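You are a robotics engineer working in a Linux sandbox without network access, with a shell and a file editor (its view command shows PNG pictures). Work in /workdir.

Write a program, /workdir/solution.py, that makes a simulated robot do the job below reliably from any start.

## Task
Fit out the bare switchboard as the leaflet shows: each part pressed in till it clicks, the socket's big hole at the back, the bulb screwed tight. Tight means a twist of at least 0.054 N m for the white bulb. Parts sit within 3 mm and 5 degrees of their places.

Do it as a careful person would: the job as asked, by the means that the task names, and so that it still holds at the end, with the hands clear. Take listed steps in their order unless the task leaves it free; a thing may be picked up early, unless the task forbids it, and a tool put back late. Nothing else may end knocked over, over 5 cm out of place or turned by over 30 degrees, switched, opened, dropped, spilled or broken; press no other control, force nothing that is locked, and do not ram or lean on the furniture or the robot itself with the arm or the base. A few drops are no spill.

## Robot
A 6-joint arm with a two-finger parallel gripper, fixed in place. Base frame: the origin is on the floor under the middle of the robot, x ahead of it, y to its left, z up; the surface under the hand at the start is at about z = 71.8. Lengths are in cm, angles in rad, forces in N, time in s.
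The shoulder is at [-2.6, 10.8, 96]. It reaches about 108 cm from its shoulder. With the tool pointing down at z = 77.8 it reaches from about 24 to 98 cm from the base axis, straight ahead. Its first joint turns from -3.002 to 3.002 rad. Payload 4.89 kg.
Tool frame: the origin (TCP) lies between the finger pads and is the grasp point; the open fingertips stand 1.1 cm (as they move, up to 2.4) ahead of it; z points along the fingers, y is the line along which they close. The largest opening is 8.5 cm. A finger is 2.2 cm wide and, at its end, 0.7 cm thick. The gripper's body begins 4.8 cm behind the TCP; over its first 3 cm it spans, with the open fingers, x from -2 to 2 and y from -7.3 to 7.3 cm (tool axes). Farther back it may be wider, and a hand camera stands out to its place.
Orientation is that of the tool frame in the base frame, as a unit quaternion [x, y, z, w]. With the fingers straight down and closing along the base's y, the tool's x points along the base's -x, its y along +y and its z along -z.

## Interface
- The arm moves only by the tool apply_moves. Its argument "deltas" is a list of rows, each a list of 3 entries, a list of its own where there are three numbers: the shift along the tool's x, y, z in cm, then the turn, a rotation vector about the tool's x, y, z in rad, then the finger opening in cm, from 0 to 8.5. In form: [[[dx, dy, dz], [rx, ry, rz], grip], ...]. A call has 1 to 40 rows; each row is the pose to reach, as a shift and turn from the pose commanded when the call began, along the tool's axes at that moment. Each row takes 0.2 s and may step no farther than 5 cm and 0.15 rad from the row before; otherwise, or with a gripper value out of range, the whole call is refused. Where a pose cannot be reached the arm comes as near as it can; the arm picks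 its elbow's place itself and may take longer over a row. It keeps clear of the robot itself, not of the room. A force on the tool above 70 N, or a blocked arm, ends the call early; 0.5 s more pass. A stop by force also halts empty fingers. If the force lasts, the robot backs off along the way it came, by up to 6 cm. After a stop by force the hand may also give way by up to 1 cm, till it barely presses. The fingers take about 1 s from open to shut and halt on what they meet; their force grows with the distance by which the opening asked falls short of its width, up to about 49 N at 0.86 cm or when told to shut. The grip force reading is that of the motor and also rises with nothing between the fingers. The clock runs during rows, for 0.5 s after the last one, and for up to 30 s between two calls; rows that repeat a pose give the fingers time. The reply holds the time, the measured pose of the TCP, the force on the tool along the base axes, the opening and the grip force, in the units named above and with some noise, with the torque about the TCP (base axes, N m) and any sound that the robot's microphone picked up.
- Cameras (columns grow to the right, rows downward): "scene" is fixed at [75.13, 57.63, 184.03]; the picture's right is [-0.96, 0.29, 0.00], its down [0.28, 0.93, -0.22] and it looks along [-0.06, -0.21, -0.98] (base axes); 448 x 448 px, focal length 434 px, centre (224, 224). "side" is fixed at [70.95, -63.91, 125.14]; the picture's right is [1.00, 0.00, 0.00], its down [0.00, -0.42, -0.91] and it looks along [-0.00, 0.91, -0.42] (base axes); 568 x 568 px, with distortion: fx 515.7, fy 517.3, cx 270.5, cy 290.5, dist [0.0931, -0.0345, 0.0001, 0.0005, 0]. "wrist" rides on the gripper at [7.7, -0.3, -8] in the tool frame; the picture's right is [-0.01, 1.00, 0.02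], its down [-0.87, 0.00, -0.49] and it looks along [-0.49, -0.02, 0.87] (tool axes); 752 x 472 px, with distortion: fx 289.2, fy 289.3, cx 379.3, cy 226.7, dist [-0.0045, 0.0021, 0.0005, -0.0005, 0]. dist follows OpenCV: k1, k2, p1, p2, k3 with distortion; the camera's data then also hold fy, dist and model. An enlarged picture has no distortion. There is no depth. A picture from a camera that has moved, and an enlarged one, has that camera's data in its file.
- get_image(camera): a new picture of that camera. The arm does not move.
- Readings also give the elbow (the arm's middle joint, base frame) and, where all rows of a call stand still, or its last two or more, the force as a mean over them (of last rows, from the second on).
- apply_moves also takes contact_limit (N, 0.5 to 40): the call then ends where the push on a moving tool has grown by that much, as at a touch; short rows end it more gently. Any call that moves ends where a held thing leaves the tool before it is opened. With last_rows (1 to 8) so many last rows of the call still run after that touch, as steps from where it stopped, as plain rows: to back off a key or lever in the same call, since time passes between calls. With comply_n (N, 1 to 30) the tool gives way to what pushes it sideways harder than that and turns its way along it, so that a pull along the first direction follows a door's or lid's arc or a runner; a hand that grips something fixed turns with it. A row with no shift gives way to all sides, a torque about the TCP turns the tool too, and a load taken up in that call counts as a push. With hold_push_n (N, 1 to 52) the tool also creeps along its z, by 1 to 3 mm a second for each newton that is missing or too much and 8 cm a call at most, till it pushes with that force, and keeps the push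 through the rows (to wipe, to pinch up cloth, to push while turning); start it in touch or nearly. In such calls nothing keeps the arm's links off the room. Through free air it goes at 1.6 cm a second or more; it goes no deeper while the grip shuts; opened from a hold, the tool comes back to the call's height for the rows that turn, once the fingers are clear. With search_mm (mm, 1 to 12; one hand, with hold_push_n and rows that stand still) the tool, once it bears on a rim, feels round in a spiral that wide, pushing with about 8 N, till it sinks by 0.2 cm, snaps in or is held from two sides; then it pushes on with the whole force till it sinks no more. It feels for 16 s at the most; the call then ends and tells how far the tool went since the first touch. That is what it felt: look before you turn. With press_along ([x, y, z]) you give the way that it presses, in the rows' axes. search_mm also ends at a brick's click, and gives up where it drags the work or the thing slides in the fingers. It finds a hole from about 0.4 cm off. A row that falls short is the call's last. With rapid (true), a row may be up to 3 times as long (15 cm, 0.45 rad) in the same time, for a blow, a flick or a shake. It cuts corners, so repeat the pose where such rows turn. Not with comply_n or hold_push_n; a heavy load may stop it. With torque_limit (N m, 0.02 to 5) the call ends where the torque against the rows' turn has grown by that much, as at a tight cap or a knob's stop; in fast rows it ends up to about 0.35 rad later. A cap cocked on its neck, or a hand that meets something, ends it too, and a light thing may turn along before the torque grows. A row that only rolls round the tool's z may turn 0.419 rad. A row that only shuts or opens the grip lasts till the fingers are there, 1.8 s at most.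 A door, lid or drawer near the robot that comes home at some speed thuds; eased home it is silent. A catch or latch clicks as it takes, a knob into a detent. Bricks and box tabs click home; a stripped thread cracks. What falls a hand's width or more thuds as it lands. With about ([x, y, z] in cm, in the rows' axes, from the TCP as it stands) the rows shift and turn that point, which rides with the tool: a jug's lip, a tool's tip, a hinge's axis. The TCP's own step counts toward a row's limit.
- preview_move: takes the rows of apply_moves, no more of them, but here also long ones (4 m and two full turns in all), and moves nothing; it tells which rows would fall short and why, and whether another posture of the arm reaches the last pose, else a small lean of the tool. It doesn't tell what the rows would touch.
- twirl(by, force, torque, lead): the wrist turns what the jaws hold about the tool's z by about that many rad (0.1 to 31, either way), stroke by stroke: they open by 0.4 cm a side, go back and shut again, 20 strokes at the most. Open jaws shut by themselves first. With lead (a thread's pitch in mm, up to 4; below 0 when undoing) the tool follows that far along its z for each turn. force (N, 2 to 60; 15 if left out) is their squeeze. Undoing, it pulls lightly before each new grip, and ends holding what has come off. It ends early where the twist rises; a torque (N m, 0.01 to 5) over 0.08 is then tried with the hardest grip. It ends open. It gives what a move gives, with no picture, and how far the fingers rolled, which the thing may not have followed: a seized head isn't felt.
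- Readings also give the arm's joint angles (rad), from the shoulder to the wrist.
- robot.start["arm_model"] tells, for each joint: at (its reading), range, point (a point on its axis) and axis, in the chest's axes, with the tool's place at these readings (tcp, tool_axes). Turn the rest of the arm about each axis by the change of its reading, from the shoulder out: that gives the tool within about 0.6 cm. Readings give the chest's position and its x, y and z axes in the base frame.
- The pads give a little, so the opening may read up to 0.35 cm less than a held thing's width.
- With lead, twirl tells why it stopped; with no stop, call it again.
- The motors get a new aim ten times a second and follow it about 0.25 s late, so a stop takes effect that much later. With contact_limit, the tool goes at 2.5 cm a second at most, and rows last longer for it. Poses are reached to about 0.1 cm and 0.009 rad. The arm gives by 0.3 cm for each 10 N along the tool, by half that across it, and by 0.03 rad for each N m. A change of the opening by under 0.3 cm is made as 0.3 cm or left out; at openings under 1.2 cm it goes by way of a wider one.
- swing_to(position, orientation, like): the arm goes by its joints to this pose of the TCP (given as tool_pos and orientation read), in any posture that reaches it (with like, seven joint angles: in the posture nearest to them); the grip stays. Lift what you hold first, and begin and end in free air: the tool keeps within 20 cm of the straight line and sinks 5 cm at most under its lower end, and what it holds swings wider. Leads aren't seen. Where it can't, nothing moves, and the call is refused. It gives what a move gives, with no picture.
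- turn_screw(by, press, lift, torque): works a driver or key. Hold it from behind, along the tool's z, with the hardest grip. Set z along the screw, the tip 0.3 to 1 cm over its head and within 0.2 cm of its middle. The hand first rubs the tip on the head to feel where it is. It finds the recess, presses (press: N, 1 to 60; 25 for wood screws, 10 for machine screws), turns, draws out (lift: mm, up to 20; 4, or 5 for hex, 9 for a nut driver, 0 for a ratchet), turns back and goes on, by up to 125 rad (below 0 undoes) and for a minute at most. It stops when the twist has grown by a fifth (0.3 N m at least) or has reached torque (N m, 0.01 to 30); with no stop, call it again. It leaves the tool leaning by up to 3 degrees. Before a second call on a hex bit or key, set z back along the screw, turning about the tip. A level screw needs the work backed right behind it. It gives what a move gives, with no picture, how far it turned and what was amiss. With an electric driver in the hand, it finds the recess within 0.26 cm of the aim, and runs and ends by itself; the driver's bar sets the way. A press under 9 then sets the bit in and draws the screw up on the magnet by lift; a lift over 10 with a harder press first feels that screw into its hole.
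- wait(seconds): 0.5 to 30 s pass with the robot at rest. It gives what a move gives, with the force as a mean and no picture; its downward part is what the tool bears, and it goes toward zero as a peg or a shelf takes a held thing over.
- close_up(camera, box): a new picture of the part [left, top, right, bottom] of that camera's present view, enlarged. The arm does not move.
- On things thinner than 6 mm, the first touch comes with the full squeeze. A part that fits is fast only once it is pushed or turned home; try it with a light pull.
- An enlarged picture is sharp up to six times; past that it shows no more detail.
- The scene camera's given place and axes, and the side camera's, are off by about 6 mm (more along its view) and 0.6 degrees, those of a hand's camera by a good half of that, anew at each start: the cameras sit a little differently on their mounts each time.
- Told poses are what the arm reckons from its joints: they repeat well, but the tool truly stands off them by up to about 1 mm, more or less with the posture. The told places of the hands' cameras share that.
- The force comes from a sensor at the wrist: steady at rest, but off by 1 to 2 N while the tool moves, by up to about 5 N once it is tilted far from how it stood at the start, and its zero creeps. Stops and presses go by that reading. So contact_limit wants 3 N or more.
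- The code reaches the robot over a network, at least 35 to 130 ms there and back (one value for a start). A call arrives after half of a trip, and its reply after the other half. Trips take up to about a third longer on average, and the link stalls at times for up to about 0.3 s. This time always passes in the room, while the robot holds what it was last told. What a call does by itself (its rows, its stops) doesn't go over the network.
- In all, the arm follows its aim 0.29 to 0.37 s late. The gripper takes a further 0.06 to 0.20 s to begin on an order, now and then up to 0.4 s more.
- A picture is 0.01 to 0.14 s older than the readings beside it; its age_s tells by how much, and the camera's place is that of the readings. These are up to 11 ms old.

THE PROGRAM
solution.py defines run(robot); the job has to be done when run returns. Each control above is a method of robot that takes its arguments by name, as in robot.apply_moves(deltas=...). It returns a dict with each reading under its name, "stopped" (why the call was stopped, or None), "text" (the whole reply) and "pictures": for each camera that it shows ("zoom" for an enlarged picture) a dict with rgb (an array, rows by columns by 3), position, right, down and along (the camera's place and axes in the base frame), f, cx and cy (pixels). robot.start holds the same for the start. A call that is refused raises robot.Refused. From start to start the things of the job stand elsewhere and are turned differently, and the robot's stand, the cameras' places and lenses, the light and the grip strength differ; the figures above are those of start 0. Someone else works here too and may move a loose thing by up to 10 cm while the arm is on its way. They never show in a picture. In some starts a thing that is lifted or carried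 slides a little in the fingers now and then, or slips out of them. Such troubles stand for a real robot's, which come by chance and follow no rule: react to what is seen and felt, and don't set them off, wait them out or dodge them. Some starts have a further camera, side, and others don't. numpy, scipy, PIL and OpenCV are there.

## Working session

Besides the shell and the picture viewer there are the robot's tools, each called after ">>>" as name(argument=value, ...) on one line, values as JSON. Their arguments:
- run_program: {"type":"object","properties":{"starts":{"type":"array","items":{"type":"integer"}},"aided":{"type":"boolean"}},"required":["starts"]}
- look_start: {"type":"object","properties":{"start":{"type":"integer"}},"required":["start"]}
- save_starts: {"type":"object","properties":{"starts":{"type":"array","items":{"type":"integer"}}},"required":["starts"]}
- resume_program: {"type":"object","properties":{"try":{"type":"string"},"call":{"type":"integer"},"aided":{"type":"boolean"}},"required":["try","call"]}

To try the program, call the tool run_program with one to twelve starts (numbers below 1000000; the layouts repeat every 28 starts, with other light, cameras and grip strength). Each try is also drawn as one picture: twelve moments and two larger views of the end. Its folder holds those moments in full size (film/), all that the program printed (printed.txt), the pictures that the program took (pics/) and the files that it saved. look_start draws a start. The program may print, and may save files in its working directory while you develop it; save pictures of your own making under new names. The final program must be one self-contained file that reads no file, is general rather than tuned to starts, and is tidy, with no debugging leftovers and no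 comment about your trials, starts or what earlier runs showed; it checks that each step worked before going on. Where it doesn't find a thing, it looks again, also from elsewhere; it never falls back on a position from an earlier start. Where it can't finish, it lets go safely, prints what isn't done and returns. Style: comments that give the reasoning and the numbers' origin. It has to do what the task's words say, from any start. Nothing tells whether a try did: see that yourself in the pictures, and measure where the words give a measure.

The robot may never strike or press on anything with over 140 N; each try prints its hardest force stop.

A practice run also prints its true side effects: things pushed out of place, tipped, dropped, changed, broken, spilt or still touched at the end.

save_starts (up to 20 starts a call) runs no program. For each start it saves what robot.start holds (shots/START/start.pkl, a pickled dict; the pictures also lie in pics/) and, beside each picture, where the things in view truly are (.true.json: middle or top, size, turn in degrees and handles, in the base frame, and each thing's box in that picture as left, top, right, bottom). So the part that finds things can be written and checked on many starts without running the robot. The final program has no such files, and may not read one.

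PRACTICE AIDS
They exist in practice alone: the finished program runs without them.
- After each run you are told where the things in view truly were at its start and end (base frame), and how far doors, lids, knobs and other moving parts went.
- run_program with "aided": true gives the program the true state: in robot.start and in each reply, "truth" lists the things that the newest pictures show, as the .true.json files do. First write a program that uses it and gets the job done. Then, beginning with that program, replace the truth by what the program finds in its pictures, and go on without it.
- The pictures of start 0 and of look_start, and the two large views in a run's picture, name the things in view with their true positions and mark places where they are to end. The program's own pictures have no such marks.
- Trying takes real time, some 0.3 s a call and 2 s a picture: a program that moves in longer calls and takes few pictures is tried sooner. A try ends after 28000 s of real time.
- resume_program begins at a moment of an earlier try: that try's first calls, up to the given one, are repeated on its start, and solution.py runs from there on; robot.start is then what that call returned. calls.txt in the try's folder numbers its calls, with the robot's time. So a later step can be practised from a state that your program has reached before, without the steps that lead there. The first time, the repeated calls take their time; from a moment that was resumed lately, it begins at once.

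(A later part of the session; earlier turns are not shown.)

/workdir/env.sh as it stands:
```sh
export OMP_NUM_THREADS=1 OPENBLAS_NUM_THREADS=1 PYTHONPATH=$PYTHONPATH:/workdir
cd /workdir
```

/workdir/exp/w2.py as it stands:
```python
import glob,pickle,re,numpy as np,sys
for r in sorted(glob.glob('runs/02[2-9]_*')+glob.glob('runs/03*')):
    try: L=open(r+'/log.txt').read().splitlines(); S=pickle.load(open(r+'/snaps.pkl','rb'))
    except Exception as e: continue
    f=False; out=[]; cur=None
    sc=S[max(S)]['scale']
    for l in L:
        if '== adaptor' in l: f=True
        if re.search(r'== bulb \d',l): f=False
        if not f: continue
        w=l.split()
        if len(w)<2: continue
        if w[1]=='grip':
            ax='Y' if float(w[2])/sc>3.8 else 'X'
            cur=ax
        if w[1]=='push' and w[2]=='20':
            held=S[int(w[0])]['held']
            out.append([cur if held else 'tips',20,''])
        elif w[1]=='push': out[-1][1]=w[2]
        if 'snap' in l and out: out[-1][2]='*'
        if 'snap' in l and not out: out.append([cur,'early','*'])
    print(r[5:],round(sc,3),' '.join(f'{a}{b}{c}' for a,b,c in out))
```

>>> run_program(starts=[392,393,395,398,399,400,403,404,407,408,409,419])

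```text
start 392: the program ran to its end; ended at 823 s after 481 calls; force stops 0; side effects: none; picture: runs/033_start392/film.png
truly, at the start (base frame, cm): bare switchboard middle [69.4, 37.1, 73.7], turned -31.0 degrees; bulb holder middle [43.6, 61.9, 74.5], turned -55.0 degrees; three-pin module middle [47.6, 74.9, 74.0], turned -175.0 degrees; china fuse base middle [45.9, 54.1, 73.8], turned 121.0 degrees; pilot lamp middle [40.6, 51.1, 73.6], turned -44.0 degrees; white switch middle [31.2, 59.1, 73.2], turned 35.0 degrees; white switch middle [46.4, 47.6, 74.0], turned 136.0 degrees; fan regulator middle [39.2, 68.3, 74.2], turned -55.0 degrees; red switch middle [53.1, 50.0, 74.0], turned 32.0 degrees; china fuse carrier middle [53.3, 60.4, 74.1], turned 123.0 degrees; regulator knob middle [36.5, 60.8, 73.5], turned 100.0 degrees; blue adaptor middle [49.1, 66.6, 74.3], turned -55.0 degrees; white bulb middle [62.4, 59.3, 73.6], turned 160.0 degrees
truly, at the end (base frame, cm): bare switchboard middle [69.4, 37.1, 73.7], turned -31.0 degrees; bulb holder middle [64.3, 43.9, 76.2], turned -87.0 degrees; three-pin module middle [77.9, 35.7, 75.7], turned -31.0 degrees; china fuse base middle [69.5, 40.8, 75.5], turned 149.0 degrees; pilot lamp middle [73.2, 38.6, 75.6], turned -130.0 degrees; white switch middle [63.3, 36.4, 75.6], turned -31.0 degrees; white switch middle [59.5, 38.7, 75.6], turned 149.0 degrees; fan regulator middle [68.7, 33.2, 75.8], turned -121.0 degrees; red switch middle [74.3, 29.8, 75.6], turned -31.0 degrees; china fuse carrier middle [69.5, 40.8, 77.3], turned 149.0 degrees; regulator knob middle [68.7, 33.2, 77.4], turned 99.0 degrees; blue adaptor middle [78.0, 35.8, 77.5], turned -31.0 degrees;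 white bulb middle [64.3, 43.9, 80.0], turned -87.0 degrees; fittings board middle [45.7, 59.8, 72.7], turned -55.0 degrees
truly, parts that move: matchbox tray slides from 0 (shut) to 34 (open) mm: 0 at the start, 0 to 0 on the way, 0 at the end
Each part has clicked in, and the bulb is tight.

start 393: the program ran to its end; ended at 906 s after 520 calls; force stops 1, the hardest at 70 N; side effects: none; picture: runs/033_start393/film.png
truly, at the start (base frame, cm): bare switchboard middle [69.8, 36.1, 73.6], turned -53.0 degrees; bulb holder middle [41.7, 70.2, 74.5], turned -103.0 degrees; three-pin module middle [48.0, 76.3, 73.9], turned -86.0 degrees; china fuse base middle [61.8, 59.5, 73.8], turned 83.0 degrees; pilot lamp middle [49.0, 56.7, 73.5], turned 74.0 degrees; white switch middle [38.8, 76.1, 73.1], turned -33.0 degrees; white switch middle [57.2, 51.9, 73.9], turned -38.0 degrees; fan regulator middle [48.2, 64.3, 74.1], turned -178.0 degrees; red switch middle [54.7, 62.8, 73.9], turned -153.0 degrees; china fuse carrier middle [60.0, 68.3, 74.0], turned 143.0 degrees; regulator knob middle [39.0, 57.7, 72.6], turned 136.0 degrees; blue adaptor middle [53.9, 73.0, 74.2], turned -37.0 degrees; white bulb middle [65.8, 64.0, 76.0], turned -40.0 degrees; eggshell half middle [81.9, 51.3, 72.9], turned -110.0 degrees; spent match middle [85.4, 46.7, 71.8], turned -11.0 degrees
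truly, at the end (base frame, cm): bare switchboard middle [69.8, 36.2, 73.6], turned -53.0 degrees; bulb holder middle [67.6, 44.7, 76.3], turned -172.0 degrees; three-pin module middle [77.4, 31.6, 75.7], turned -53.0 degrees; china fuse base middle [71.3, 39.7, 75.5], turned -53.0 degrees; pilot lamp middle [74.0, 36.1, 75.6], turned -78.0 degrees; white switch middle [63.7, 37.9, 75.6], turned -53.0 degrees; white switch middle [61.0, 41.6, 75.6], turned -53.0 degrees; fan regulator middle [67.6, 32.7, 75.9], turned -143.0 degrees; red switch middle [71.6, 27.3, 75.6], turned 127.0 degrees; china fuse carrier middle [71.3, 39.7, 77.3], turned 127.0 degrees; regulator knob middle [67.6, 32.7, 77.5], turned 97.0 degrees; blue adaptor middle [77.5, 31.7, 77.5], turned -53.0 degrees; white bulb middle [67.6, 44.8, 80.3], turned -173.0 degrees
truly, parts that move: matchbox tray slides from 0 (shut) to 35 (open) mm: 0 at the start, 0 to 0 on the way, 0 at the end
Trying again: the adaptor has slipped out of the fingers.
Looking for the adaptor.
Each part has clicked in, and the bulb is tight.

start 395: the program ran to its end; ended at 1000 s after 554 calls; force stops 0; side effects: none; picture: runs/033_start395/film.png
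truly, at the start (base frame, cm): bare switchboard middle [82.4, 34.2, 74.2], turned -67.0 degrees; bulb holder middle [55.1, 75.1, 75.0], turned -121.0 degrees; three-pin module middle [56.0, 58.3, 74.5], turned 50.0 degrees; china fuse base middle [59.8, 35.2, 73.5], turned -130.0 degrees; pilot lamp middle [67.0, 68.0, 73.2], turned 30.0 degrees; white switch middle [42.3, 62.4, 74.4], turned -176.0 degrees; white switch middle [56.3, 42.7, 74.4], turned 36.0 degrees; fan regulator middle [47.8, 67.5, 74.7], turned -134.0 degrees; red switch middle [59.7, 51.0, 74.4], turned -88.0 degrees; china fuse carrier middle [64.8, 58.3, 74.6], turned 128.0 degrees; regulator knob middle [52.7, 62.8, 73.9], turned 149.0 degrees; blue adaptor middle [73.6, 56.0, 74.0], turned -48.0 degrees; white bulb middle [69.3, 52.4, 76.6], turned -61.0 degrees
truly, at the end (base frame, cm): bare switchboard middle [82.3, 34.2, 74.2], turned -67.0 degrees; bulb holder middle [82.2, 43.3, 76.8], turned 171.0 degrees; three-pin module middle [88.7, 27.8, 76.3], turned -68.0 degrees; china fuse base middle [84.7, 37.4, 76.1], turned -67.0 degrees; pilot lamp middle [86.4, 33.2, 76.2], turned 125.0 degrees; white switch middle [76.7, 37.5, 76.2], turned 113.0 degrees; white switch middle [74.9, 41.8, 76.2], turned 113.0 degrees; fan regulator middle [79.3, 31.3, 76.4], turned 112.0 degrees; red switch middle [81.9, 25.0, 76.2], turned -67.0 degrees; china fuse carrier middle [84.7, 37.4, 78.0], turned 112.0 degrees; regulator knob middle [79.3, 31.3, 78.1], turned 96.0 degrees; blue adaptor middle [88.8, 27.8, 78.2], turned -68.0 degrees; white bulb middle [82.2, 43.3, 80.8], turned 114.0 degrees
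truly, parts that move: power key slides from 0 (shut) to 2 (open) mm: -0 at the start, -0 to -0 on the way, -0 at the end; plus key slides from 0 (shut) to 2 (open) mm: -0 at the start, -0 to -0 on the way, -0 at the end; matchbox tray slides from 0 (shut) to 36 (open) mm: 0 at the start, 0 to 0 on the way, 0 at the end; minus key slides from 0 (shut) to 2 (open) mm: -0 at the start, -0 to -0 on the way, -0 at the end
Trying again: the socket is no longer where it was.
Looking for the socket.
Trying again: stopped on the way: stopped in row 5: the held thing left the tool; the commanded pose is now the measured one.
Looking for the socket.
Each part has clicked in, and the bulb is tight.

start 398: the program ran to its end; ended at 970 s after 526 calls; force stops 0; side effects: none; picture: runs/033_start398/film.png
truly, at the start (base frame, cm): bare switchboard middle [77.5, 44.0, 74.4], turned -45.0 degrees; bulb holder middle [47.0, 58.0, 75.3], turned -146.0 degrees; three-pin module middle [48.9, 80.9, 74.7], turned 36.0 degrees; china fuse base middle [50.8, 67.7, 74.5], turned -134.0 degrees; pilot lamp middle [36.0, 65.6, 74.2], turned -93.0 degrees; white switch middle [35.8, 69.7, 74.7], turned -122.0 degrees; white switch middle [56.1, 50.1, 74.7], turned -122.0 degrees; fan regulator middle [42.9, 75.8, 74.9], turned -29.0 degrees; red switch middle [56.1, 61.8, 74.7], turned 56.0 degrees; china fuse carrier middle [62.0, 72.8, 74.8], turned 40.0 degrees; regulator knob middle [40.8, 63.7, 74.1], turned -113.0 degrees; blue adaptor middle [54.6, 74.6, 75.0], turned -45.0 degrees; white bulb middle [66.4, 62.7, 77.0], turned 12.0 degrees
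truly, at the end (base frame, cm): bare switchboard middle [77.5, 44.1, 74.4], turned -45.0 degrees; bulb holder middle [73.7, 53.2, 77.3], turned -116.0 degrees; three-pin module middle [86.6, 40.1, 76.7], turned -45.0 degrees; china fuse base middle [78.6, 48.2, 76.4], turned -45.0 degrees; pilot lamp middle [82.1, 44.6, 76.6], turned 116.0 degrees; white switch middle [70.5, 45.0, 76.6], turned 135.0 degrees; white switch middle [66.8, 48.7, 76.6], turned -45.0 degrees; fan regulator middle [75.6, 39.9, 76.8], turned 45.0 degrees; red switch middle [80.9, 34.5, 76.6], turned 135.0 degrees; china fuse carrier middle [78.7, 48.2, 78.6], turned -45.0 degrees; regulator knob middle [75.6, 39.9, 78.7], turned -158.0 degrees; blue adaptor middle [86.7, 40.2, 78.7], turned -45.0 degrees; white bulb middle [73.7, 53.2, 81.7], turned -167.0 degrees
truly, parts that move: power key slides from 0 (shut) to 2 (open) mm: -0 at the start, -0 to -0 on the way, -0 at the end; matchbox tray slides from 0 (shut) to 34 (open) mm: 0 at the start, 0 to 0 on the way, 0 at the end; minus key slides from 0 (shut) to 2 (open) mm: -0 at the start, -0 to -0 on the way, -0 at the end
Each part has clicked in, and the bulb is tight.

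start 399: the program ran to its end; ended at 992 s after 550 calls; force stops 0; side effects: none; picture: runs/033_start399/film.png
truly, at the start (base frame, cm): bare switchboard middle [83.1, 45.3, 74.5], turned -59.0 degrees; bulb holder middle [51.3, 80.0, 75.4], turned -57.0 degrees; three-pin module middle [46.7, 72.2, 74.8], turned -57.0 degrees; china fuse base middle [60.4, 61.0, 74.6], turned 118.0 degrees; pilot lamp middle [50.1, 62.4, 74.3], turned 129.0 degrees; white switch middle [38.6, 69.3, 74.7], turned 76.0 degrees; white switch middle [55.3, 50.2, 74.7], turned -84.0 degrees; fan regulator middle [53.1, 68.4, 75.0], turned -47.0 degrees; red switch middle [63.8, 56.7, 74.7], turned 106.0 degrees; china fuse carrier middle [62.4, 50.3, 74.5], turned 139.0 degrees; regulator knob middle [68.6, 69.5, 73.8], turned -170.0 degrees; blue adaptor middle [57.8, 73.3, 75.1], turned -46.0 degrees; white bulb middle [69.0, 61.4, 77.0], turned -90.0 degrees
truly, at the end (base frame, cm): bare switchboard middle [82.9, 45.3, 74.5], turned -58.0 degrees; bulb holder middle [81.3, 54.8, 77.3], turned -103.0 degrees; three-pin module middle [90.7, 39.5, 76.7], turned -58.0 degrees; china fuse base middle [84.9, 48.9, 76.5], turned 122.0 degrees; pilot lamp middle [87.4, 44.8, 76.6], turned 125.0 degrees; white switch middle [76.5, 47.7, 76.6], turned 121.0 degrees; white switch middle [73.9, 52.0, 76.6], turned -58.0 degrees; fan regulator middle [80.2, 41.7, 76.9], turned -59.0 degrees; red switch middle [84.0, 35.4, 76.6], turned 122.0 degrees; china fuse carrier middle [84.9, 48.9, 78.5], turned 122.0 degrees; regulator knob middle [80.2, 41.7, 78.7], turned 153.0 degrees; blue adaptor middle [90.8, 39.6, 78.7], turned -58.0 degrees; white bulb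 middle [81.3, 54.8, 81.6], turned 71.0 degrees
truly, parts that move: matchbox tray slides from 0 (shut) to 38 (open) mm: 0 at the start, 0 to 0 on the way, 0 at the end
Each part has clicked in, and the bulb is tight.

start 400: the program ran to its end; ended at 921 s after 529 calls; force stops 0; side effects: none; picture: runs/033_start400/film.png
truly, at the start (base frame, cm): bare switchboard middle [75.1, 49.2, 73.4], turned -39.0 degrees; bulb holder middle [36.3, 74.0, 74.2], turned -126.0 degrees; three-pin module middle [40.6, 80.5, 73.7], turned -149.0 degrees; china fuse base middle [47.5, 61.5, 73.5], turned 55.0 degrees; pilot lamp middle [31.1, 65.5, 72.7], turned -162.0 degrees; white switch middle [36.6, 61.8, 73.6], turned 24.0 degrees; white switch middle [48.8, 51.8, 73.6], turned -14.0 degrees; fan regulator middle [40.3, 67.2, 73.8], turned 70.0 degrees; red switch middle [53.3, 58.6, 73.6], turned 121.0 degrees; china fuse carrier middle [50.2, 82.6, 72.6], turned -174.0 degrees; regulator knob middle [44.0, 55.8, 73.1], turned -130.0 degrees; blue adaptor middle [47.0, 74.9, 73.9], turned -52.0 degrees; white bulb middle [56.7, 64.0, 75.6], turned 174.0 degrees; fittings board middle [44.5, 67.6, 72.3], turned -48.0 degrees
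truly, at the end (base frame, cm): bare switchboard middle [75.1, 49.2, 73.4], turned -39.0 degrees; bulb holder middle [70.9, 56.7, 75.9], turned -172.0 degrees; three-pin module middle [83.4, 46.7, 75.4], turned -39.0 degrees; china fuse base middle [75.7, 52.9, 75.2], turned 141.0 degrees; pilot lamp middle [79.0, 50.2, 75.3], turned -55.0 degrees; white switch middle [65.4, 52.2, 75.3], turned -39.0 degrees; white switch middle [68.9, 49.4, 75.3], turned -39.0 degrees; fan regulator middle [73.8, 45.4, 75.5], turned 141.0 degrees; red switch middle [79.0, 41.2, 75.3], turned -39.0 degrees; china fuse carrier middle [75.7, 52.9, 77.0], turned -39.0 degrees; regulator knob middle [73.8, 45.4, 77.1], turned -134.0 degrees; blue adaptor middle [83.5, 46.8, 77.2], turned -39.0 degrees; white bulb middle [70.9, 56.7, 79.7], turned 38.0 degrees
truly, parts that move: power key slides from 0 (shut) to 2 (open) mm: -0 at the start, -0 to -0 on the way, -0 at the end; matchbox tray slides from 0 (shut) to 37 (open) mm: 0 at the start, 0 to 0 on the way, 0 at the end; minus key slides from 0 (shut) to 2 (open) mm: -0 at the start, -0 to -0 on the way, -0 at the end
Each part has clicked in, and the bulb is tight.

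start 403: the program ran to its end; ended at 934 s after 510 calls; force stops 0; side effects: none; picture: runs/033_start403/film.png
truly, at the start (base frame, cm): bare switchboard middle [77.8, 38.1, 73.6], turned -48.0 degrees; bulb holder middle [50.9, 72.0, 74.5], turned -158.0 degrees; three-pin module middle [55.6, 80.4, 73.7], turned -118.0 degrees; china fuse base middle [61.5, 52.2, 73.8], turned 123.0 degrees; pilot lamp middle [52.9, 53.6, 73.5], turned 126.0 degrees; white switch middle [44.0, 68.8, 73.9], turned 125.0 degrees; white switch middle [55.9, 47.2, 73.9], turned -16.0 degrees; fan regulator middle [51.3, 63.7, 74.1], turned -156.0 degrees; red switch middle [58.6, 57.8, 73.9], turned 144.0 degrees; china fuse carrier middle [59.2, 41.8, 72.9], turned -7.0 degrees; regulator knob middle [48.3, 56.9, 73.4], turned -177.0 degrees; blue adaptor middle [60.1, 68.4, 74.2], turned -61.0 degrees; white bulb middle [69.5, 68.3, 73.5], turned -95.0 degrees
truly, at the end (base frame, cm): bare switchboard middle [77.8, 38.1, 73.6], turned -48.0 degrees; bulb holder middle [74.7, 46.4, 76.2], turned -175.0 degrees; three-pin module middle [85.8, 34.1, 75.7], turned -48.0 degrees; china fuse base middle [79.0, 41.7, 75.5], turned 132.0 degrees; pilot lamp middle [82.0, 38.4, 75.7], turned 106.0 degrees; white switch middle [68.4, 42.7, 75.7], turned 132.0 degrees; white switch middle [71.5, 39.2, 75.7], turned -48.0 degrees; fan regulator middle [75.9, 34.4, 75.9], turned 132.0 degrees; red switch middle [80.4, 29.3, 75.7], turned 132.0 degrees; china fuse carrier middle [79.0, 41.7, 77.4], turned 132.0 degrees; regulator knob middle [75.9, 34.4, 77.5], turned 179.0 degrees; blue adaptor middle [85.9, 34.2, 77.6], turned -48.0 degrees; white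 bulb middle [74.7, 46.4, 80.2], turned -173.0 degrees
truly, parts that move: matchbox tray slides from 0 (shut) to 37 (open) mm: 0 at the start, 0 to 0 on the way, 0 at the end; brass gas spindle turns from 0 (shut) to 160 (open) degrees: 0 at the start, 0 to 0 on the way, 0 at the end
Each part has clicked in, and the bulb is tight.

start 404: the program ran to its end; ended at 997 s after 552 calls; force stops 0; side effects: none; picture: runs/033_start404/film.png
truly, at the start (base frame, cm): bare switchboard middle [70.7, 48.4, 73.4], turned -36.0 degrees; bulb holder middle [45.0, 73.9, 74.3], turned -55.0 degrees; three-pin module middle [44.7, 90.5, 73.5], turned 4.0 degrees; china fuse base middle [55.4, 66.9, 73.5], turned 31.0 degrees; pilot lamp middle [53.3, 54.4, 72.5], turned -91.0 degrees; white switch middle [33.0, 74.3, 73.7], turned -107.0 degrees; white switch middle [50.2, 58.9, 73.7], turned 163.0 degrees; fan regulator middle [34.7, 82.2, 73.9], turned 88.0 degrees; red switch middle [48.5, 68.9, 73.7], turned 149.0 degrees; china fuse carrier middle [39.1, 71.7, 73.4], turned 37.0 degrees; regulator knob middle [43.7, 63.7, 73.2], turned -149.0 degrees; blue adaptor middle [47.7, 81.1, 74.0], turned -40.0 degrees; white bulb middle [59.1, 71.2, 75.8], turned 142.0 degrees
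truly, at the end (base frame, cm): bare switchboard middle [70.7, 48.3, 73.4], turned -36.0 degrees; bulb holder middle [66.0, 55.9, 76.0], turned -91.0 degrees; three-pin module middle [79.4, 46.2, 75.5], turned -36.0 degrees; china fuse base middle [71.1, 52.2, 75.3], turned -36.0 degrees; pilot lamp middle [74.7, 49.5, 75.4], turned 94.0 degrees; white switch middle [60.6, 50.9, 75.4], turned -36.0 degrees; white switch middle [64.3, 48.1, 75.4], turned 144.0 degrees; fan regulator middle [69.6, 44.3, 75.7], turned 54.0 degrees; red switch middle [75.2, 40.3, 75.4], turned 144.0 degrees; china fuse carrier middle [71.1, 52.2, 77.1], turned -36.0 degrees; regulator knob middle [69.6, 44.3, 77.3], turned -173.0 degrees; blue adaptor middle [79.5, 46.3, 77.3], turned -36.0 degrees; white bulb middle [66.0, 55.8, 80.0], turned -106.0 degrees
Each part has clicked in, and the bulb is tight.

start 407: the program ran to its end; ended at 880 s after 502 calls; force stops 0; side effects: none; picture: runs/033_start407/film.png
truly, at the start (base frame, cm): bare switchboard middle [79.0, 43.3, 73.8], turned -35.0 degrees; bulb holder middle [53.9, 78.3, 74.6], turned -161.0 degrees; three-pin module middle [56.2, 66.4, 74.1], turned -43.0 degrees; china fuse base middle [61.4, 62.7, 73.9], turned -15.0 degrees; pilot lamp middle [53.7, 51.8, 72.9], turned -47.0 degrees; white switch middle [45.4, 64.3, 74.0], turned 83.0 degrees; white switch middle [58.8, 47.3, 73.3], turned -28.0 degrees; fan regulator middle [41.9, 73.0, 73.5], turned -125.0 degrees; red switch middle [68.3, 58.5, 74.0], turned 160.0 degrees; china fuse carrier middle [66.6, 68.3, 74.2], turned 141.0 degrees; regulator knob middle [49.6, 68.8, 73.6], turned 15.0 degrees; blue adaptor middle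 [60.9, 73.1, 74.4], turned -36.0 degrees; white bulb middle [72.0, 63.8, 76.0], turned -175.0 degrees
truly, at the end (base frame, cm): bare switchboard middle [78.1, 43.2, 73.8], turned -35.0 degrees; bulb holder middle [73.4, 50.4, 76.3], turned 149.0 degrees; three-pin module middle [86.4, 41.3, 75.8], turned -35.0 degrees; china fuse base middle [78.4, 46.9, 75.6], turned -35.0 degrees; pilot lamp middle [81.9, 44.4, 75.7], turned 3.0 degrees; white switch middle [68.4, 45.5, 75.7], turned 145.0 degrees; white switch middle [72.0, 42.9, 75.7], turned -35.0 degrees; fan regulator middle [77.1, 39.4, 75.9], turned 145.0 degrees; red switch middle [82.5, 35.6, 75.7], turned 145.0 degrees; china fuse carrier middle [78.4, 46.9, 77.4], turned 145.0 degrees; regulator knob middle [77.1, 39.4, 77.5], turned -5.0 degrees; blue adaptor middle [86.5, 41.4, 77.5], turned -35.0 degrees; white bulb middle [73.4, 50.3, 80.1], turned -114.0 degrees
truly, parts that move: matchbox tray slides from 0 (shut) to 34 (open) mm: 0 at the start, 0 to 0 on the way, 0 at the end
Each part has clicked in, and the bulb is tight.

start 408: the program ran to its end; ended at 1310 s after 656 calls; force stops 1, the hardest at 70 N; side effects: none; picture: runs/033_start408/film.png
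truly, at the start (base frame, cm): bare switchboard middle [77.6, 44.5, 73.5], turned -35.0 degrees; bulb holder middle [42.4, 68.6, 74.3], turned 132.0 degrees; three-pin module middle [43.8, 50.4, 73.6], turned 143.0 degrees; china fuse base middle [42.9, 76.6, 73.2], turned 4.0 degrees; pilot lamp middle [66.4, 62.5, 72.7], turned -30.0 degrees; white switch middle [33.7, 62.3, 73.8], turned 140.0 degrees; white switch middle [50.9, 50.6, 73.8], turned 4.0 degrees; fan regulator middle [47.2, 62.7, 74.0], turned -90.0 degrees; red switch middle [56.6, 50.2, 73.8], turned -69.0 degrees; china fuse carrier middle [57.3, 61.9, 73.9], turned 135.0 degrees; regulator knob middle [52.4, 57.7, 73.3], turned -123.0 degrees; blue adaptor middle [56.3, 71.3, 73.4], turned -131.0 degrees; white bulb middle [62.2, 57.0, 75.8], turned -161.0 degrees; fittings board middle [50.1, 60.0, 72.5], turned -45.0 degrees
truly, at the end (base frame, cm): bare switchboard middle [77.6, 44.6, 73.5], turned -35.0 degrees; bulb holder middle [72.9, 51.7, 76.1], turned 92.0 degrees; three-pin module middle [85.8, 42.7, 75.5], turned -35.0 degrees; china fuse base middle [77.8, 48.3, 75.3], turned -35.0 degrees; pilot lamp middle [81.3, 45.8, 75.5], turned 113.0 degrees; white switch middle [71.5, 44.3, 75.5], turned 145.0 degrees; white switch middle [67.8, 46.8, 75.5], turned -35.0 degrees; fan regulator middle [76.6, 40.8, 75.7], turned -125.0 degrees; red switch middle [81.9, 37.1, 75.5], turned -35.0 degrees; china fuse carrier middle [77.9, 48.3, 77.1], turned 145.0 degrees; regulator knob middle [76.6, 40.8, 77.2], turned -175.0 degrees; blue adaptor middle [85.9, 42.8, 77.3], turned -35.0 degrees; white bulb middle [72.9, 51.7, 79.9], turned 11.0 degrees; fittings board middle [50.1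, 60.0, 72.5], turned -45.0 degrees
truly, parts that move: brass gas spindle turns from 0 (shut) to 160 (open) degrees: 0 at the start, 0 to 0 on the way, 0 at the end; matchbox tray slides from 0 (shut) to 38 (open) mm: 0 at the start, 0 to 0 on the way, 0 at the end; minus key slides from 0 (shut) to 2 (open) mm: -0 at the start, -0 to -0 on the way, -0 at the end; plus key slides from 0 (shut) to 2 (open) mm: -0 at the start, -0 to -0 on the way, -0 at the end
Trying again: the adaptor is no longer where it was.
Looking for the adaptor.
Trying again: stopped on the way: stopped in row 5: the held thing left the tool; the commanded pose is now the measured one.
Looking for the adaptor.
Each part has clicked in, and the bulb is tight.

start 409: the program ran to its end; ended at 978 s after 533 calls; force stops 1, the hardest at 70 N; side effects: none; picture: runs/033_start409/film.png
truly, at the start (base frame, cm): bare switchboard middle [79.7, 25.9, 73.8], turned -44.0 degrees; bulb holder middle [42.1, 57.3, 74.6], turned -108.0 degrees; three-pin module middle [46.9, 64.7, 73.9], turned 0.0 degrees; china fuse base middle [58.1, 47.6, 73.9], turned 53.0 degrees; pilot lamp middle [50.6, 39.6, 73.6], turned -102.0 degrees; white switch middle [36.2, 54.7, 73.8], turned -91.0 degrees; white switch middle [53.4, 39.9, 74.0], turned -173.0 degrees; fan regulator middle [50.1, 53.8, 74.2], turned -73.0 degrees; red switch middle [59.7, 39.1, 74.0], turned 127.0 degrees; china fuse carrier middle [61.5, 52.4, 74.2], turned 131.0 degrees; regulator knob middle [44.8, 49.2, 73.6], turned -8.0 degrees; blue adaptor middle [56.7, 58.1, 74.3], turned -49.0 degrees; white bulb middle [80.0, 51.5, 73.7], turned 149.0 degrees
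truly, at the end (base frame, cm): bare switchboard middle [79.7, 26.0, 73.8], turned -44.0 degrees; bulb holder middle [76.2, 33.7, 76.3], turned -138.0 degrees; three-pin module middle [87.6, 22.7, 75.7], turned -44.0 degrees; china fuse base middle [80.6, 29.5, 75.6], turned 136.0 degrees; pilot lamp middle [83.6, 26.5, 75.7], turned -170.0 degrees; white switch middle [73.7, 26.7, 75.7], turned -44.0 degrees; white switch middle [70.5, 29.8, 75.7], turned -44.0 degrees; fan regulator middle [78.1, 22.3, 75.9], turned -134.0 degrees; red switch middle [82.8, 17.8, 75.7], turned 136.0 degrees; china fuse carrier middle [80.6, 29.5, 77.3], turned 135.0 degrees; regulator knob middle [78.1, 22.3, 77.5], turned -82.0 degrees; blue adaptor middle [87.7, 22.8, 77.5], turned -45.0 degrees; white bulb middle [76.2, 33.7, 80.1], turned 137.0 degrees; fittings board middle [54.1, 51.0, 72.7], turned -49.0 degrees
truly, parts that move: matchbox tray slides from 0 (shut) to 37 (open) mm: 0 at the start, 0 to 0 on the way, 0 at the end; black gas knob turns from 0 (shut) to 160 (open) degrees: 0 at the start, 0 to 0 on the way, 0 at the end; minus key slides from 0 (shut) to 2 (open) mm: -0 at the start, -0 to -0 on the way, -0 at the end
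Each part has clicked in, and the bulb is tight.

start 419: the program ran to its end; ended at 872 s after 497 calls; force stops 0; side effects: none; picture: runs/033_start419/film.png
truly, at the start (base frame, cm): bare switchboard middle [69.0, 33.4, 74.7], turned -34.0 degrees; bulb holder middle [41.1, 72.8, 75.6], turned 75.0 degrees; three-pin module middle [44.7, 66.0, 75.0], turned -102.0 degrees; china fuse base middle [53.5, 49.9, 74.8], turned 63.0 degrees; pilot lamp middle [37.2, 63.0, 74.6], turned 150.0 degrees; white switch middle [34.1, 70.5, 75.0], turned 55.0 degrees; white switch middle [45.8, 46.9, 75.0], turned 76.0 degrees; fan regulator middle [48.0, 77.0, 75.2], turned 72.0 degrees; red switch middle [43.2, 57.5, 75.0], turned 157.0 degrees; china fuse carrier middle [54.6, 62.1, 75.1], turned 118.0 degrees; regulator knob middle [29.0, 67.3, 73.7], turned 42.0 degrees; blue adaptor middle [51.0, 69.3, 75.3], turned -62.0 degrees; white bulb middle [63.3, 59.9, 75.0], turned 83.0 degrees; fittings board middle [46.5, 62.4, 73.6], turned -62.0 degrees
truly, at the end (base frame, cm): bare switchboard middle [68.9, 33.4, 74.7], turned -33.0 degrees; bulb holder middle [63.7, 41.0, 77.4], turned 74.0 degrees; three-pin module middle [77.9, 31.6, 76.8], turned -33.0 degrees; china fuse base middle [69.2, 37.4, 76.6], turned 147.0 degrees; pilot lamp middle [73.0, 34.8, 76.8], turned -61.0 degrees; white switch middle [58.4, 35.6, 76.8], turned -33.0 degrees; white switch middle [62.4, 32.9, 76.8], turned 147.0 degrees; fan regulator middle [68.0, 29.2, 77.0], turned 147.0 degrees; red switch middle [73.8, 25.4, 76.8], turned 147.0 degrees; china fuse carrier middle [69.2, 37.4, 78.5], turned 147.0 degrees; regulator knob middle [68.0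, 29.2, 78.7], turned 8.0 degrees; blue adaptor middle [78.0, 31.7, 78.7], turned -33.0 degrees; white bulb middle [63.7, 41.0, 81.5], turned 139.0 degrees; fittings board middle [46.5, 62.4, 73.6], turned -62.0 degrees
truly, parts that move: matchbox tray slides from 0 (shut) to 35 (open) mm: 0 at the start, 0 to 0 on the way, 0 at the end
Each part has clicked in, and the bulb is tight.
```

```bash
cd /workdir && . ./env.sh; python3 audit.py 033; python3 exp/w2.py | grep ^033; ./lg 033_start393 "== adaptor" 45 140; ./lg 033_start408 "== adaptor" 60 140
```

```text
033_start392 snaps 111111111110 F 36 search 000000000000 off [0.02 0.05 0.12] minsc 0.67 twirl ['9.2T', '0.0T'] [] cpu 85.11
033_start393 snaps 111111111110 F 36 search 000100000000 off [0.02 0.02 0.15] minsc 0.82 twirl ['7.94T', '0.02T'] [] cpu 134.82
033_start395 snaps 111111111110 F 36 search 000000100010 off [0.04 0.06 0.12] minsc 0.77 twirl ['7.96T', '0.02T'] [] cpu 194.33
033_start398 snaps 111111111110 F 36 search 011100001000 off [0.03 0.08 0.29] minsc 0.69 twirl ['9.18T', '0.0T'] [] cpu 111.14
033_start399 snaps 111111111110 F 36 search 001001000000 off [0.01 0.03 0.14] minsc 0.79 twirl ['9.34T', '0.02T'] [] cpu 125.67
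033_start400 snaps 111111111110 F 36 search 001111000000 off [0.03 0.02 0.15] minsc 0.85 twirl ['7.68T', '0.02T'] [] cpu 118.83
033_start403 snaps 111111111110 F 32 search 000000000000 off [0.01 0.03 0.15] minsc 0.73 twirl ['7.91T', '0.0T'] [] cpu 125.74
033_start404 snaps 111111111110 F 36 search 001000000000 off [0.02 0.02 0.17] minsc 0.6 twirl ['10.0?', '0.51T', '0.02T'] [] cpu 124.13
033_start407 snaps 111111111110 F 32 search 000000000000 off [0.02 0.04 0.12] minsc 0.75 twirl ['10.0?', '0.49T', '0.0T'] [] cpu 99.73
033_start408 snaps 111111111110 F 36 search 000000000000 off [0.01 0.02 0.19] minsc 0.63 twirl ['9.2T', '0.0T'] [] cpu 299.29
033_start409 snaps 111111111110 F 36 search 000000000000 off [0.06 0.06 0.12] minsc 0.67 twirl ['10.0?', '0.66T', '0.02T'] [] cpu 149.86
033_start419 snaps 111111111110 F 36 search 000000000000 off [0.03 0.03 0.06] minsc 0.7 twirl ['10.0?', '1.06T', '0.0T'] [] cpu 99.89
033_start392 0.936 Y28*
033_start393 0.967 Y32*
033_start395 0.989 X32*
033_start398 1.083 Y36*
033_start399 1.053 Y32*
033_start400 0.946 Y32*
033_start403 0.977 Y28*
033_start404 0.975 Y32*
033_start407 0.933 Y32*
033_start408 0.928 Y32*
033_start409 0.928 Y36*
033_start419 1.001 Y28*
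431 == adaptor 695.2 101.65
435 seen [(adaptor, 0.99, 0)] 8
435 plan True 0.28 [0. 0.] 3.77 4.97
437 last look 0.98 [-0.02 -0.01 -0. ]
440 grip 3.77 3.75 15.9 [ 0.12 -0.49 0.36]
441 stop: stopped in row 4: the held thing left the tool
441 weight 1.26
442 !! Trying again: the adaptor has slipped out of the fingers.
446 board 0.92 [-0.01 0. 0.01]
446 !! Looking for the adaptor.
448 board 0.93 [ 0. -0. 0.01]
452 seen [(adaptor, 0.97, 0)] 8
456 seen [(adaptor, 0.97, 0)] 8
456 plan True 0.28 [0. 0.] 3.77 4.97
458 last look 0.96 [ 0.01 0.02 -0. ]
461 grip 3.77 3.75 16.1 [-0.01 -0.29 0.48]
462 weight -1.03
464 held 0.84 0.84 [-0.02 -0. -0. ] [-0. 0. -0.]
467 held 0.88 0.88 [-0.01 -0.01 0. ] [-0. 0. -0.]
468 board 0.94 [-0.01 -0.01 0.01]
471 touch 1.11 [0. 0.03] 0.02
472 light push 0.96
473 push 20 0.51 [-3.35 0.62 16.29] None
474 push 28 0.43 [-3.97 -0.02 26.75] None
475 heard: snap 788.9
475 push 32 0.02 [-3.19 -0.16 28.07] None
485 board 0.84 [ 0.03 0.02 -0.01]
485 seated 0.97 [0. 0.01 0.01] [-0. -0. 0.]
485 == bulb 802.3 131.42
489 seen [(bulb, 0.96, 0)] 8
489 plan True 0.97 [0. 0.] 4.3 5.5
491 last look 0.84 [-0.01 0.01 0. ]
494 grip 4.3 4.19 20.5 [ 0.3 -0.17 0.56]
495 weight -0.41
497 held 0.88 0.88 [0.01 0.01 0. ] [-0. -0. 0.]
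499 held 0.87 0.87 [-0. 0.01 0. ] [-0. -0. 0.]
500 board 0.92 [0.03 0. 0.04]
503 touch 0.49 [ 0.03 -0.03] 0.08
509 board 0.84 [-0.03 -0.01 0.04]
509 last look 0.98 [-0.04 -0.02 0.07]
511 twirl the twist at the wrist rose to the torque asked for 7.94 [-0. -0.02 0.11]
512 twirl the twist at the wrist rose to the torque asked for 0.02 [ 0.01 -0.02 0.16]
518 board 0.78 [ 0.01 -0.02 0.01]
518 seated 0.94 [-0.02 0.02 0.08] [-0. 0. -0.]
520 !! Each part has clicked in, and the bulb is tight.
520 end 134.82
447 == adaptor 777.9 111.08
451 seen [(adaptor, 0.99, 0)] 9
451 plan True 0.58 [0. 0.] 3.62 4.82
453 last look 0.0 [-0.02 0.01 -0. ]
453 !! Trying again: the adaptor is no longer where it was.
457 board 0.94 [0.02 0.01 0.04]
461 seen [] 9
461 !! Looking for the adaptor.
463 board 0.94 [-0.03 -0. 0.04]
467 seen [(adaptor, 0.82, 89)] 10
471 seen [(adaptor, 0.84, 89)] 13
471 plan False 3.78 [14.62 14.05] 3.62 4.82
473 last look 0.95 [ 0.01 -0.01 -0. ]
476 grip 3.62 3.59 16.2 [ 0.67 -0.09 0.44]
477 weight -0.72
479 held 0.81 0.81 [0.01 0.02 0.01] [-0. -0. 0.]
481 held 0.82 0.82 [-0.01 0.01 0. ] [-0. 0. -0.]
483 set down [ 0.09 0.03 -0.05] 90.0 14.08
491 seen [(adaptor, 0.87, 90)] 13
491 plan False 3.04 [17.63 78. ] 3.62 4.82
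493 last look 0.92 [ 0. 0.05 -0. ]
496 grip 3.62 3.59 16.2 [-0.77 0.13 0.08]
497 weight -1.01
499 held 0.96 0.96 [-0. 0. 0.01] [-0. -0. -0.]
502 held 0.49 0.89 [-0.39 0. 0.31] [-0. -0.1 0. ]
504 set down [ 0.01 -0.02 -0.03] 0.0 78.21
511 seen [(adaptor, 0.98, 0)] 13
511 plan True 0.44 [0. 0.] 3.62 4.82
513 last look 0.95 [-0.01 0.02 -0. ]
516 grip 3.62 3.59 17.5 [-0.09 -0.78 0.31]
517 weight -1.41
519 held 0.92 0.92 [-0.02 0. -0.01] [-0. 0. 0.]
520 stop: stopped in row 5: the held thing left the tool
520 !! Trying again: stopped on the way: stopped in row 5: the held thing left the tool
524 board 0.93 [ 0.02 -0.02 0.04]
524 !! Looking for the adaptor.
526 board 0.94 [ 0. -0. 0.05]
530 seen [(adaptor, 0.86, 179)] 13
534 seen [(adaptor, 0.85, 180), (bulb, 0.97, 0)] 13
536 last look 0.87 [-0.01 -0.03 0. ]
539 grip 4.13 4.08 36.1 [-0.08 0.15 0.4 ]
540 weight -0.79
542 held 0.89 0.89 [-0.01 0.01 0. ] [ 0. -0. -0.]
544 held 0.91 0.91 [-0.01 0. 0. ] [ 0. -0. 0.]
546 set down [ 0.03 -0.01 0.01] 0.02 0.23
553 seen [(adaptor, 0.85, 179)] 1
553 plan False 6.56 [18.54 72.46] 3.62 4.82
555 last look 0.92 [ 0. -0. -0.]
558 grip 3.62 3.59 16.2 [ 0.42 -0.36 0.51]
559 weight -0.68
561 held 0.85 0.85 [0.01 0.02 0.01] [ 0. 0. -0.1]
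563 held 0.84 0.84 [ 0. -0. 0.] [ 0. 0. -0.1]
565 set down [0.01 0.05 0.03] 90.0 72.71
572 seen [(adaptor, 0.83, 90)] 0
572 plan False 2.98 [22.76 72. ] 3.62 4.82
574 last look 0.92 [ 0.03 0.01 -0. ]
577 grip 3.62 3.59 16.2 [-0.01 0.13 -0.14]
578 weight -0.27
580 held 0.96 0.96 [0. 0.01 0.01] [ 0. 0. -0.1]
582 held 0.97 0.97 [0. 0.01 0.01] [ 0. 0. -0.1]
584 set down [ 0.04 0.02 -0.02] 0.0 71.87
```

```bash
cd /workdir && . ./env.sh && ./lg 033_start408 "== bulb [0-9]" 22 140; for r in 393 408 409; do grep -B3 -A2 -i "stop:.*force" runs/033_start$r/log.txt | cut -c1-150; done; cat src/42_eyes.py src/34_spot.py
```

```text
621 == bulb 1195.0 297.25
625 seen [(bulb, 0.95, 0)] 0
625 plan True 0.94 [0.15 0. ] 4.13 5.33
627 last look 0.98 [0.01 0.02 0. ]
630 grip 4.13 4.0 29.2 [0.32 0.01 0.67]
631 weight -0.96
633 held 0.94 0.94 [-0.01 0.01 -0. ] [-0. -0. -0.]
635 held 0.96 0.96 [-0. -0. 0.] [ 0. -0. 0.]
636 board 0.91 [0.05 0.01 0.05]
639 touch 0.53 [ 0.04 -0.01] 0.05
645 board 0.85 [0.02 0.01 0.03]
645 last look 0.98 [-0.02 0. 0.03]
647 twirl the twist at the wrist rose to the torque asked for 9.2 [-0.08 -0.03 0.04]
648 twirl the twist at the wrist rose to the torque asked for 0.0 [-0.08 -0.02 0.08]
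654 board 0.81 [-0.03 -0.02 0.05]
654 seated 0.94 [-0. -0. 0.11] [-0. 0. -0.]
656 !! Each part has clicked in, and the bulb is tight.
656 end 299.29
63     board 0.97 [ 0.02  0.   -0.01]
66     touch 1.05 [0.02 0.02] 0.02
67     push 20 0.45 [-3.66 -2.31 14.23] None
68     stop: stopped in row 3: the force on the tool passed its limit at 70 N (the readings are from after the stop); the c
68     heard: snap 149.1
68     push 28 0.04 [-5.54 -3.01 20.71] stopped in row 3: the force on the tool passed its limit at 70 N (the readings are from after the stop); the c
75     touch 1.08 [ 0.02 -0.02] 0.07
76     light push 0.97
77     push 20 0.52 [-3.46 -2.83 16.02] None
78     stop: stopped in row 4: the force on the tool passed its limit at 70 N (the readings are from after the stop); the c
78     heard: snap 177.9
78     push 28 0.05 [-3.49 -1.57 24.01] stopped in row 4: the force on the tool passed its limit at 70 N (the readings are from after the stop); the c
75     touch 1.03 [ 0.02 -0.02] 0.01
76     light push 0.92
77     push 20 0.48 [-3.29 -1.24 16.11] None
78     stop: stopped in row 5: the force on the tool passed its limit at 70 N (the readings are from after the stop); the c
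78     heard: snap 172.1
78     push 28 0.02 [-2.42 -0.59 24.55] stopped in row 5: the force on the tool passed its limit at 70 N (the readings are from after the stop); the c
# ------------------------------------------------------------------ the cameras


class Eyes:
    """Takes pictures as Views. mount is how the hand camera truly sits, against its told place;
    cast is the tint of its enlarged pictures."""

    def __init__(self, robot, arm):
        self.robot, self.arm, self.mount, self.cast = robot, arm, np.eye(4), 1.0
        self.lens = robot.get_image(camera="wrist")["pictures"]["wrist"]
        self.bracket = inverse(arm.pose) @ camera_pose(self.lens)
        # The clear field lies between the picture's top edge and the fingertips; angles are from the tool's z.
        place, along = self.bracket[:3, 3], self.bracket[:3, 2]
        top = np.arctan2(-along[0], along[2]) - np.arctan(self.lens["cy"] / self.lens["f"])
        tips = np.arctan2(place[0] - PAD_WIDTH / 2, tip_reach(WIDE_OPEN) - place[2])
        self.field_middle, self.field_half = (tips + top) / 2, (tips - top) / 2

    def scene(self):
        return View(self.robot.get_image(camera="scene")["pictures"]["scene"])

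    def wide(self):
        return self.from_hand(self.robot.get_image(camera="wrist")["pictures"]["wrist"])

    def zoom(self, point, radius):
        """An enlarged picture that shows radius above and below the point, and 1.6 times that to the sides."""
        lens, local = self.lens, apply(inverse(self.arm.pose @ self.bracket @ self.mount), point)
        size, depth = np.array(lens["rgb"].shape[1::-1]), max(local[2], 3)
        half = size * np.clip(radius * lens["f"] / depth / size[1], 1 / 12, 1 / 2)
        middle = np.clip([lens["cx"], lens["cy"]] + lens["f"] * local[:2] / depth, half, size - half)
        corners = [int(edge) for edge in (*(middle - half), *(middle + half))]
        return self.from_hand(self.robot.close_up(camera="wrist", box=corners)["pictures"]["zoom"])

    def from_hand(self, picture):
        view = View(picture, self.mount, self.cast)
        for low, high in hand_boxes(np.clip(self.arm.width, 0, WIDE_OPEN))[:12]:
            view.cover(apply(self.tool(view), grid(*zip(low - 0.08, high + 0.08))))
        return view

    def tool(self, view):
        """The tool's pose when a view was taken, finer than the rounded readings tell it."""
        return view.told @ inverse(self.bracket)

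    def vantage(self, point, distance, yaw, lean=0.0, side=0.0):
        """The tool pose that has a point in the clear field, side rad off its middle, with the tool leaning out."""
        R = turn(Z * yaw) @ DOWN @ turn(-Y * lean)
        sight = unit(np.array([-np.tan(self.field_middle), np.tan(side), 1]))
        return pose(R, point - R @ (sight * distance + self.bracket[:3, 3]))


# ------------------------------------------------------------------ telling the parts


@functools.lru_cache(None)
def part_shape(name, scale, spacing=0.3):
    return Shape(KINDS[name]["solids"], KINDS[name]["marks"], scale, spacing)


class Part:
    def __init__(self, name, scale, T, score=0.0):
        self.name, self.scale, self.pose, self.score = name, scale, T, score
        self.kind, self.shape = KINDS[name], part_shape(name, scale)

    @property
    def middle(self):
        return apply(self.pose, self.shape.middle)

    def at(self, T):
        return Part(self.name, self.scale, T, self.score)

    def distance(self, points):
        return self.shape.distance(apply(inverse(self.pose), np.atleast_2d(points)))

    def likeness(self, views, others=()):
        """From 0 to 1, how well the views show the part just so, by its outlines and by its colours."""
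        shape, edges, colours = self.shape, np.zeros(2), np.zeros(2)
        for view in views:
            tolerance = max(0.07, 1.4 / view.density(self.middle))
            seen = Edges(shape, self.pose, view, 2.5 * tolerance, others)
            # Edges within one colour, and those of dark plastic in its own shadow, often don't show.
            weight = seen.length * np.where(seen.bounds, 1, 0.2) * np.where(seen.colour == "dark", 0.4, 1)
            edges += seen.support(tolerance) @ weight, weight.sum()
            index = shape.patches_seen(apply(inverse(self.pose), view.eye))
            points = apply(self.pose, shape.patch[index])
            pixels = view.project(points)
            shown = view.shows(pixels) & ~hidden(points, view.eye, others)
            near = pixels[:, None] + circle(2, 0, n=4)[:, :2]  # colours mix at borders
            right = view.at(view.colours, near).any(1)[np.arange(len(index)), shape.patch_hue[index]]
            colours += (right & shown).sum(), shown.sum()
        self.dev = (edges[0] / max(edges[1], 1e-6), colours[0] / max(colours[1], 1))  # DEV
        return (edges[0] / max(edges[1], 1.2 * shape.radius * len(views))
                * min(1, 1.04 * colours[0] / max(colours[1], 1)) ** 1.5)

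    def refit(self, views, reaches, others=(), **options):
        part = self.at(fit_pose(self.shape, self.pose, views, reaches, others, **options))
        part.score = part.likeness(views, others)
        return part


def ranked(parts):
    return sorted(parts, key=lambda part: -part.score)


def obstacles(parts):
    return [(part.shape, part.pose) for part in parts]


class Spotter:
    """Finds the parts in a pair of views. support is the Ground that they may lie on, sockets are the places
    where they may stand sunk into it, and others are the (shape, pose) of what may hide them."""

    # Colour, size in cm and least strength of the blobs; a red switch is to be told before its white rim.
    BLOBS = (("red", 0.8, 0.2), ("vivid", 0.7, 0.15), ("blue", 1, 0.3), ("bright", 1.1, 0.22), ("dark", 0.9, 0.14))

    def __init__(self, views, support, sockets, others, scale):
        self.views, self.support, self.sockets, self.others, self.scale = views, support, sockets, others, scale

    def shows(self, point, margin):
        return all(view.shows(view.project(point + circle(margin, 0, n=8))).all() for view in self.views)

    def blobs(self, middle, radius, cell=0.25):
        """(colour, place) of each blob of a part's size that both views show within radius of middle."""
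        steps = np.arange(-radius - 3, radius + 3, cell)
        places = np.dstack([*np.meshgrid(steps, steps), np.zeros((len(steps),) * 2)]) + middle
        places[..., 2] = self.support.level(places) + 1.8

        def smooth(layers, spread):
            return cv2.GaussianBlur(np.mean(layers, 0, dtype=np.float32), (0, 0), spread / cell)

        hues = np.array([view.at(view.colours, view.project(places)) for view in self.views])
        shade = [-2 * np.log(view.at(view.tone(), view.project(places)).max(2)) for view in self.views]
        shade = np.maximum(shade, min(np.percentile(shade, 25), -np.log(90)))  # white counts as no brighter than wood
        for colour, spread, least in self.BLOBS:
            if colour == "dark":  # the knob is only a little darker than the counter round it
                strength = smooth(shade, spread) - smooth(shade, 2.5)
            else:
                strength = smooth(hues[..., HUES.index(colour)], spread)
            peaks = (strength == cv2.dilate(strength, np.ones((11, 11)))) & (strength > least)
            for place in places[peaks][np.argsort(-strength[peaks])]:
                if norm((place - middle)[:2]) < radius and self.shows(place, 1.8):
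                    yield colour, place

    def possible(self, part):
        """1 for a part that rests on its support; less if it floats or is sunk into it."""
        corners = apply(part.pose, part.shape.corners)
        levels = self.support.level(corners[:, None] + circle(0.35, 0, n=4))
        sunk, floating = (levels.min(1) - corners[:, 2]).max(), (corners[:, 2] - levels.max(1)).min()
        foot = part.kind["depth"] * self.scale * (tilt(part.pose) < 0.7)  # it may be in a hole, or hang over an edge
        plugged = foot and norm((self.sockets - part.pose[:3, 3])[:, :2], axis=1).min() < 0.8 + 4 * tilt(part.pose)
        return (np.interp(sunk, (0.3, 0.7), (1, 1 if plugged else 0.85)) * np.interp(sunk - foot, (0.3, 0.7), (1, 0.7))
                * np.interp(floating, (0.3, 0.8), (1, 0.85)))

    def refine(self, guesses, reaches=(0.5, 0.35, 0.25, 0.15, 0.1)):
        parts = [guess.refit(self.views, reaches, self.others) for guess in ranked(guesses)[:8]]
        for part in parts[:]:
            if 0.005 < tilt(part.pose) < 0.3 and part.score > 0.45:  # most parts stand quite straight
                straight = turned(part.pose, turn_vector(turn_onto(part.pose[:3, 2], Z)), part.middle)
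                parts.append(part.at(straight).refit(self.views, (0.25, 0.15, 0.1), self.others, slack=UPRIGHT))
        for part in parts:
            part.score *= self.possible(part) * (1 if tilt(part.pose) < 0.005 else 0.95)
        return parts

    def place(self, name, turns, middle, reach=1.8):
        """The two likeliest of these orientations, each at its best place near middle and on any level there."""
        shape = part_shape(name, self.scale, 0.55)
        levels = list(np.unique(self.support.level(middle + grid((-2, 0, 2), (-2, 0, 2), [0])).round(1)))[:4]
        if norm((self.sockets - middle)[:, :2], axis=1).min() < 3:
            levels.append(levels[-1] - KINDS[name]["depth"] * self.scale)
        shifts = grid(*[np.arange(-reach, reach + 0.01, 0.3)] * 2, np.subtract(levels, levels[0]))
        found = []
        for R in turns:
            T = pose(R, np.r_[(middle - R @ shape.middle)[:2], levels[0] - (shape.corners @ R[2]).min()])
            score = np.mean([self.rough_likeness(shape, T, shifts, view) for view in self.views], 0)
            found.append(Part(name, self.scale, shifted(T, shifts[score.argmax()]), score.max()))
        return ranked(found)[:2]

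    @staticmethod
    def rough_likeness(shape, T, shifts, view):
        eye, centre = apply(inverse(T), view.eye), apply(T, shape.middle)
        moved = (view.project(centre + shifts) - view.project(centre))[:, None]
        index, bounds = shape.edges_seen(eye)
        index = index[bounds]
        pixels = view.project(apply(T, shape.point[index]))
        ways = view.project(apply(T, shape.point[index] + shape.tangent[index] * shape.length[index, None])) - pixels
        weight = norm(ways, axis=1) / max(1, norm(ways, axis=1).sum())
        lines = view.at(view.lines(0.17 * view.density(centre)), pixels + moved)
        index = shape.patches_seen(eye)
        hues = view.at(view.colours, view.project(apply(T, shape.patch[index])) + moved)
        return (lines.reshape(len(shifts), -1) @ (doubled(ways) * weight[:, None]).ravel()
                + 0.7 * hues[:, np.arange(len(index)), shape.patch_hue[index]].sum(1) / max(1, len(index)))

    def lying(self, name, up, middle):
        folds = KINDS[name]["folds"] if abs(up[2]) == 1 else 1
        yaws = np.arange(0, 2 * np.pi / folds - 0.01, np.radians(12)) if folds else [0]
        return self.place(name, [turn(Z * yaw) @ turn_onto(unit(up), Z) for yaw in yaws], middle)

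    def identify(self, names, middle, lost):
        """The part that best explains a blob. The usual ways of lying are tried first, then leaning and tumbled ones,
        and for a lost part every way."""
        fits = ranked(self.refine([guess for name in names for up in KINDS[name]["rests"]
                                   for guess in self.lying(name, up, middle)]))
        if fits[0].score < SURE:
            leans = [turn(lean * way) for lean in (0.25, 0.5) for way in circle(1, 0, n=8)]
            fits = ranked(fits + self.refine([guess for fit in fits[:4] for guess in self.place(
                fit.name, [R @ fit.pose[:3, :3] for R in leans], fit.middle, 0.9)]))
        if fits[0].score < SURE:
            fits = ranked(fits + self.refine([guess for name in names for up in TUMBLED[KINDS[name]["folds"]]
                                              for guess in self.lying(name, up, middle)]))
        if fits[0].score < SURE and lost in names:
            ups = ([np.sin(a) * X + np.cos(a) * Z for a in np.radians(range(15, 180, 15))] if KINDS[lost]["folds"] == 0
                   else rounded(np.zeros((1, 3)), 1))
            fits = ranked(fits + self.refine([guess for up in ups for guess in self.lying(lost, up, middle)]))
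        best = fits[0]
        twins = [best.at(best.pose @ pose(turn(Z * angle))) for angle in np.radians(best.kind.get("twins", ()))]
        return ranked([best] + self.refine(twins))[0]

    def parts(self, names, middle, radius, expected, known=(), lost=None):
        """The parts of these names within radius of middle, and the places of bright things that are none.
        Expected parts are only checked, known ones left alone.
        A lost part may show any of its sides and may stand on a known one, so it is sought in all blobs."""
        found = [part for guess in expected for part in ranked(self.refine([guess], (0.3, 0.15, 0.1)))[:1]
                 if part.score > SURE]
        self.others, strange = self.others + obstacles(found), []

        def among(parts, place):
            return any(part.distance(place + np.outer((-2.2, -1, 0, 1, 3), Z)).min() < 0.3 for part in parts)

        for colour, place in self.blobs(middle, radius):
            if among(found, place):
                continue
            likely = [name for name in names
                      if name == lost or colour in KINDS[name]["blob"] and not among(known, place)]
            part = self.identify(likely, place, lost) if likely else None
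            # Eggshells resemble the bulb, and fitted parts resemble loose ones, so these cases need more proof.
            if (part and part.score > LIKELY + 0.08 * (part.name == "bulb" or among(known, place))
                    and all(other.distance(part.middle) > 0 for other in found)
                    and all(other.distance(part.middle + 0.8 * Z) > 0.2 for other in known)):
                found.append(part)
                self.others += obstacles([part])
            elif colour != "dark" and not among(known, place):
                strange.append(place)
        return found, [place for place in strange if all(part.distance(place) > 1 for part in [*found, *known])]
```

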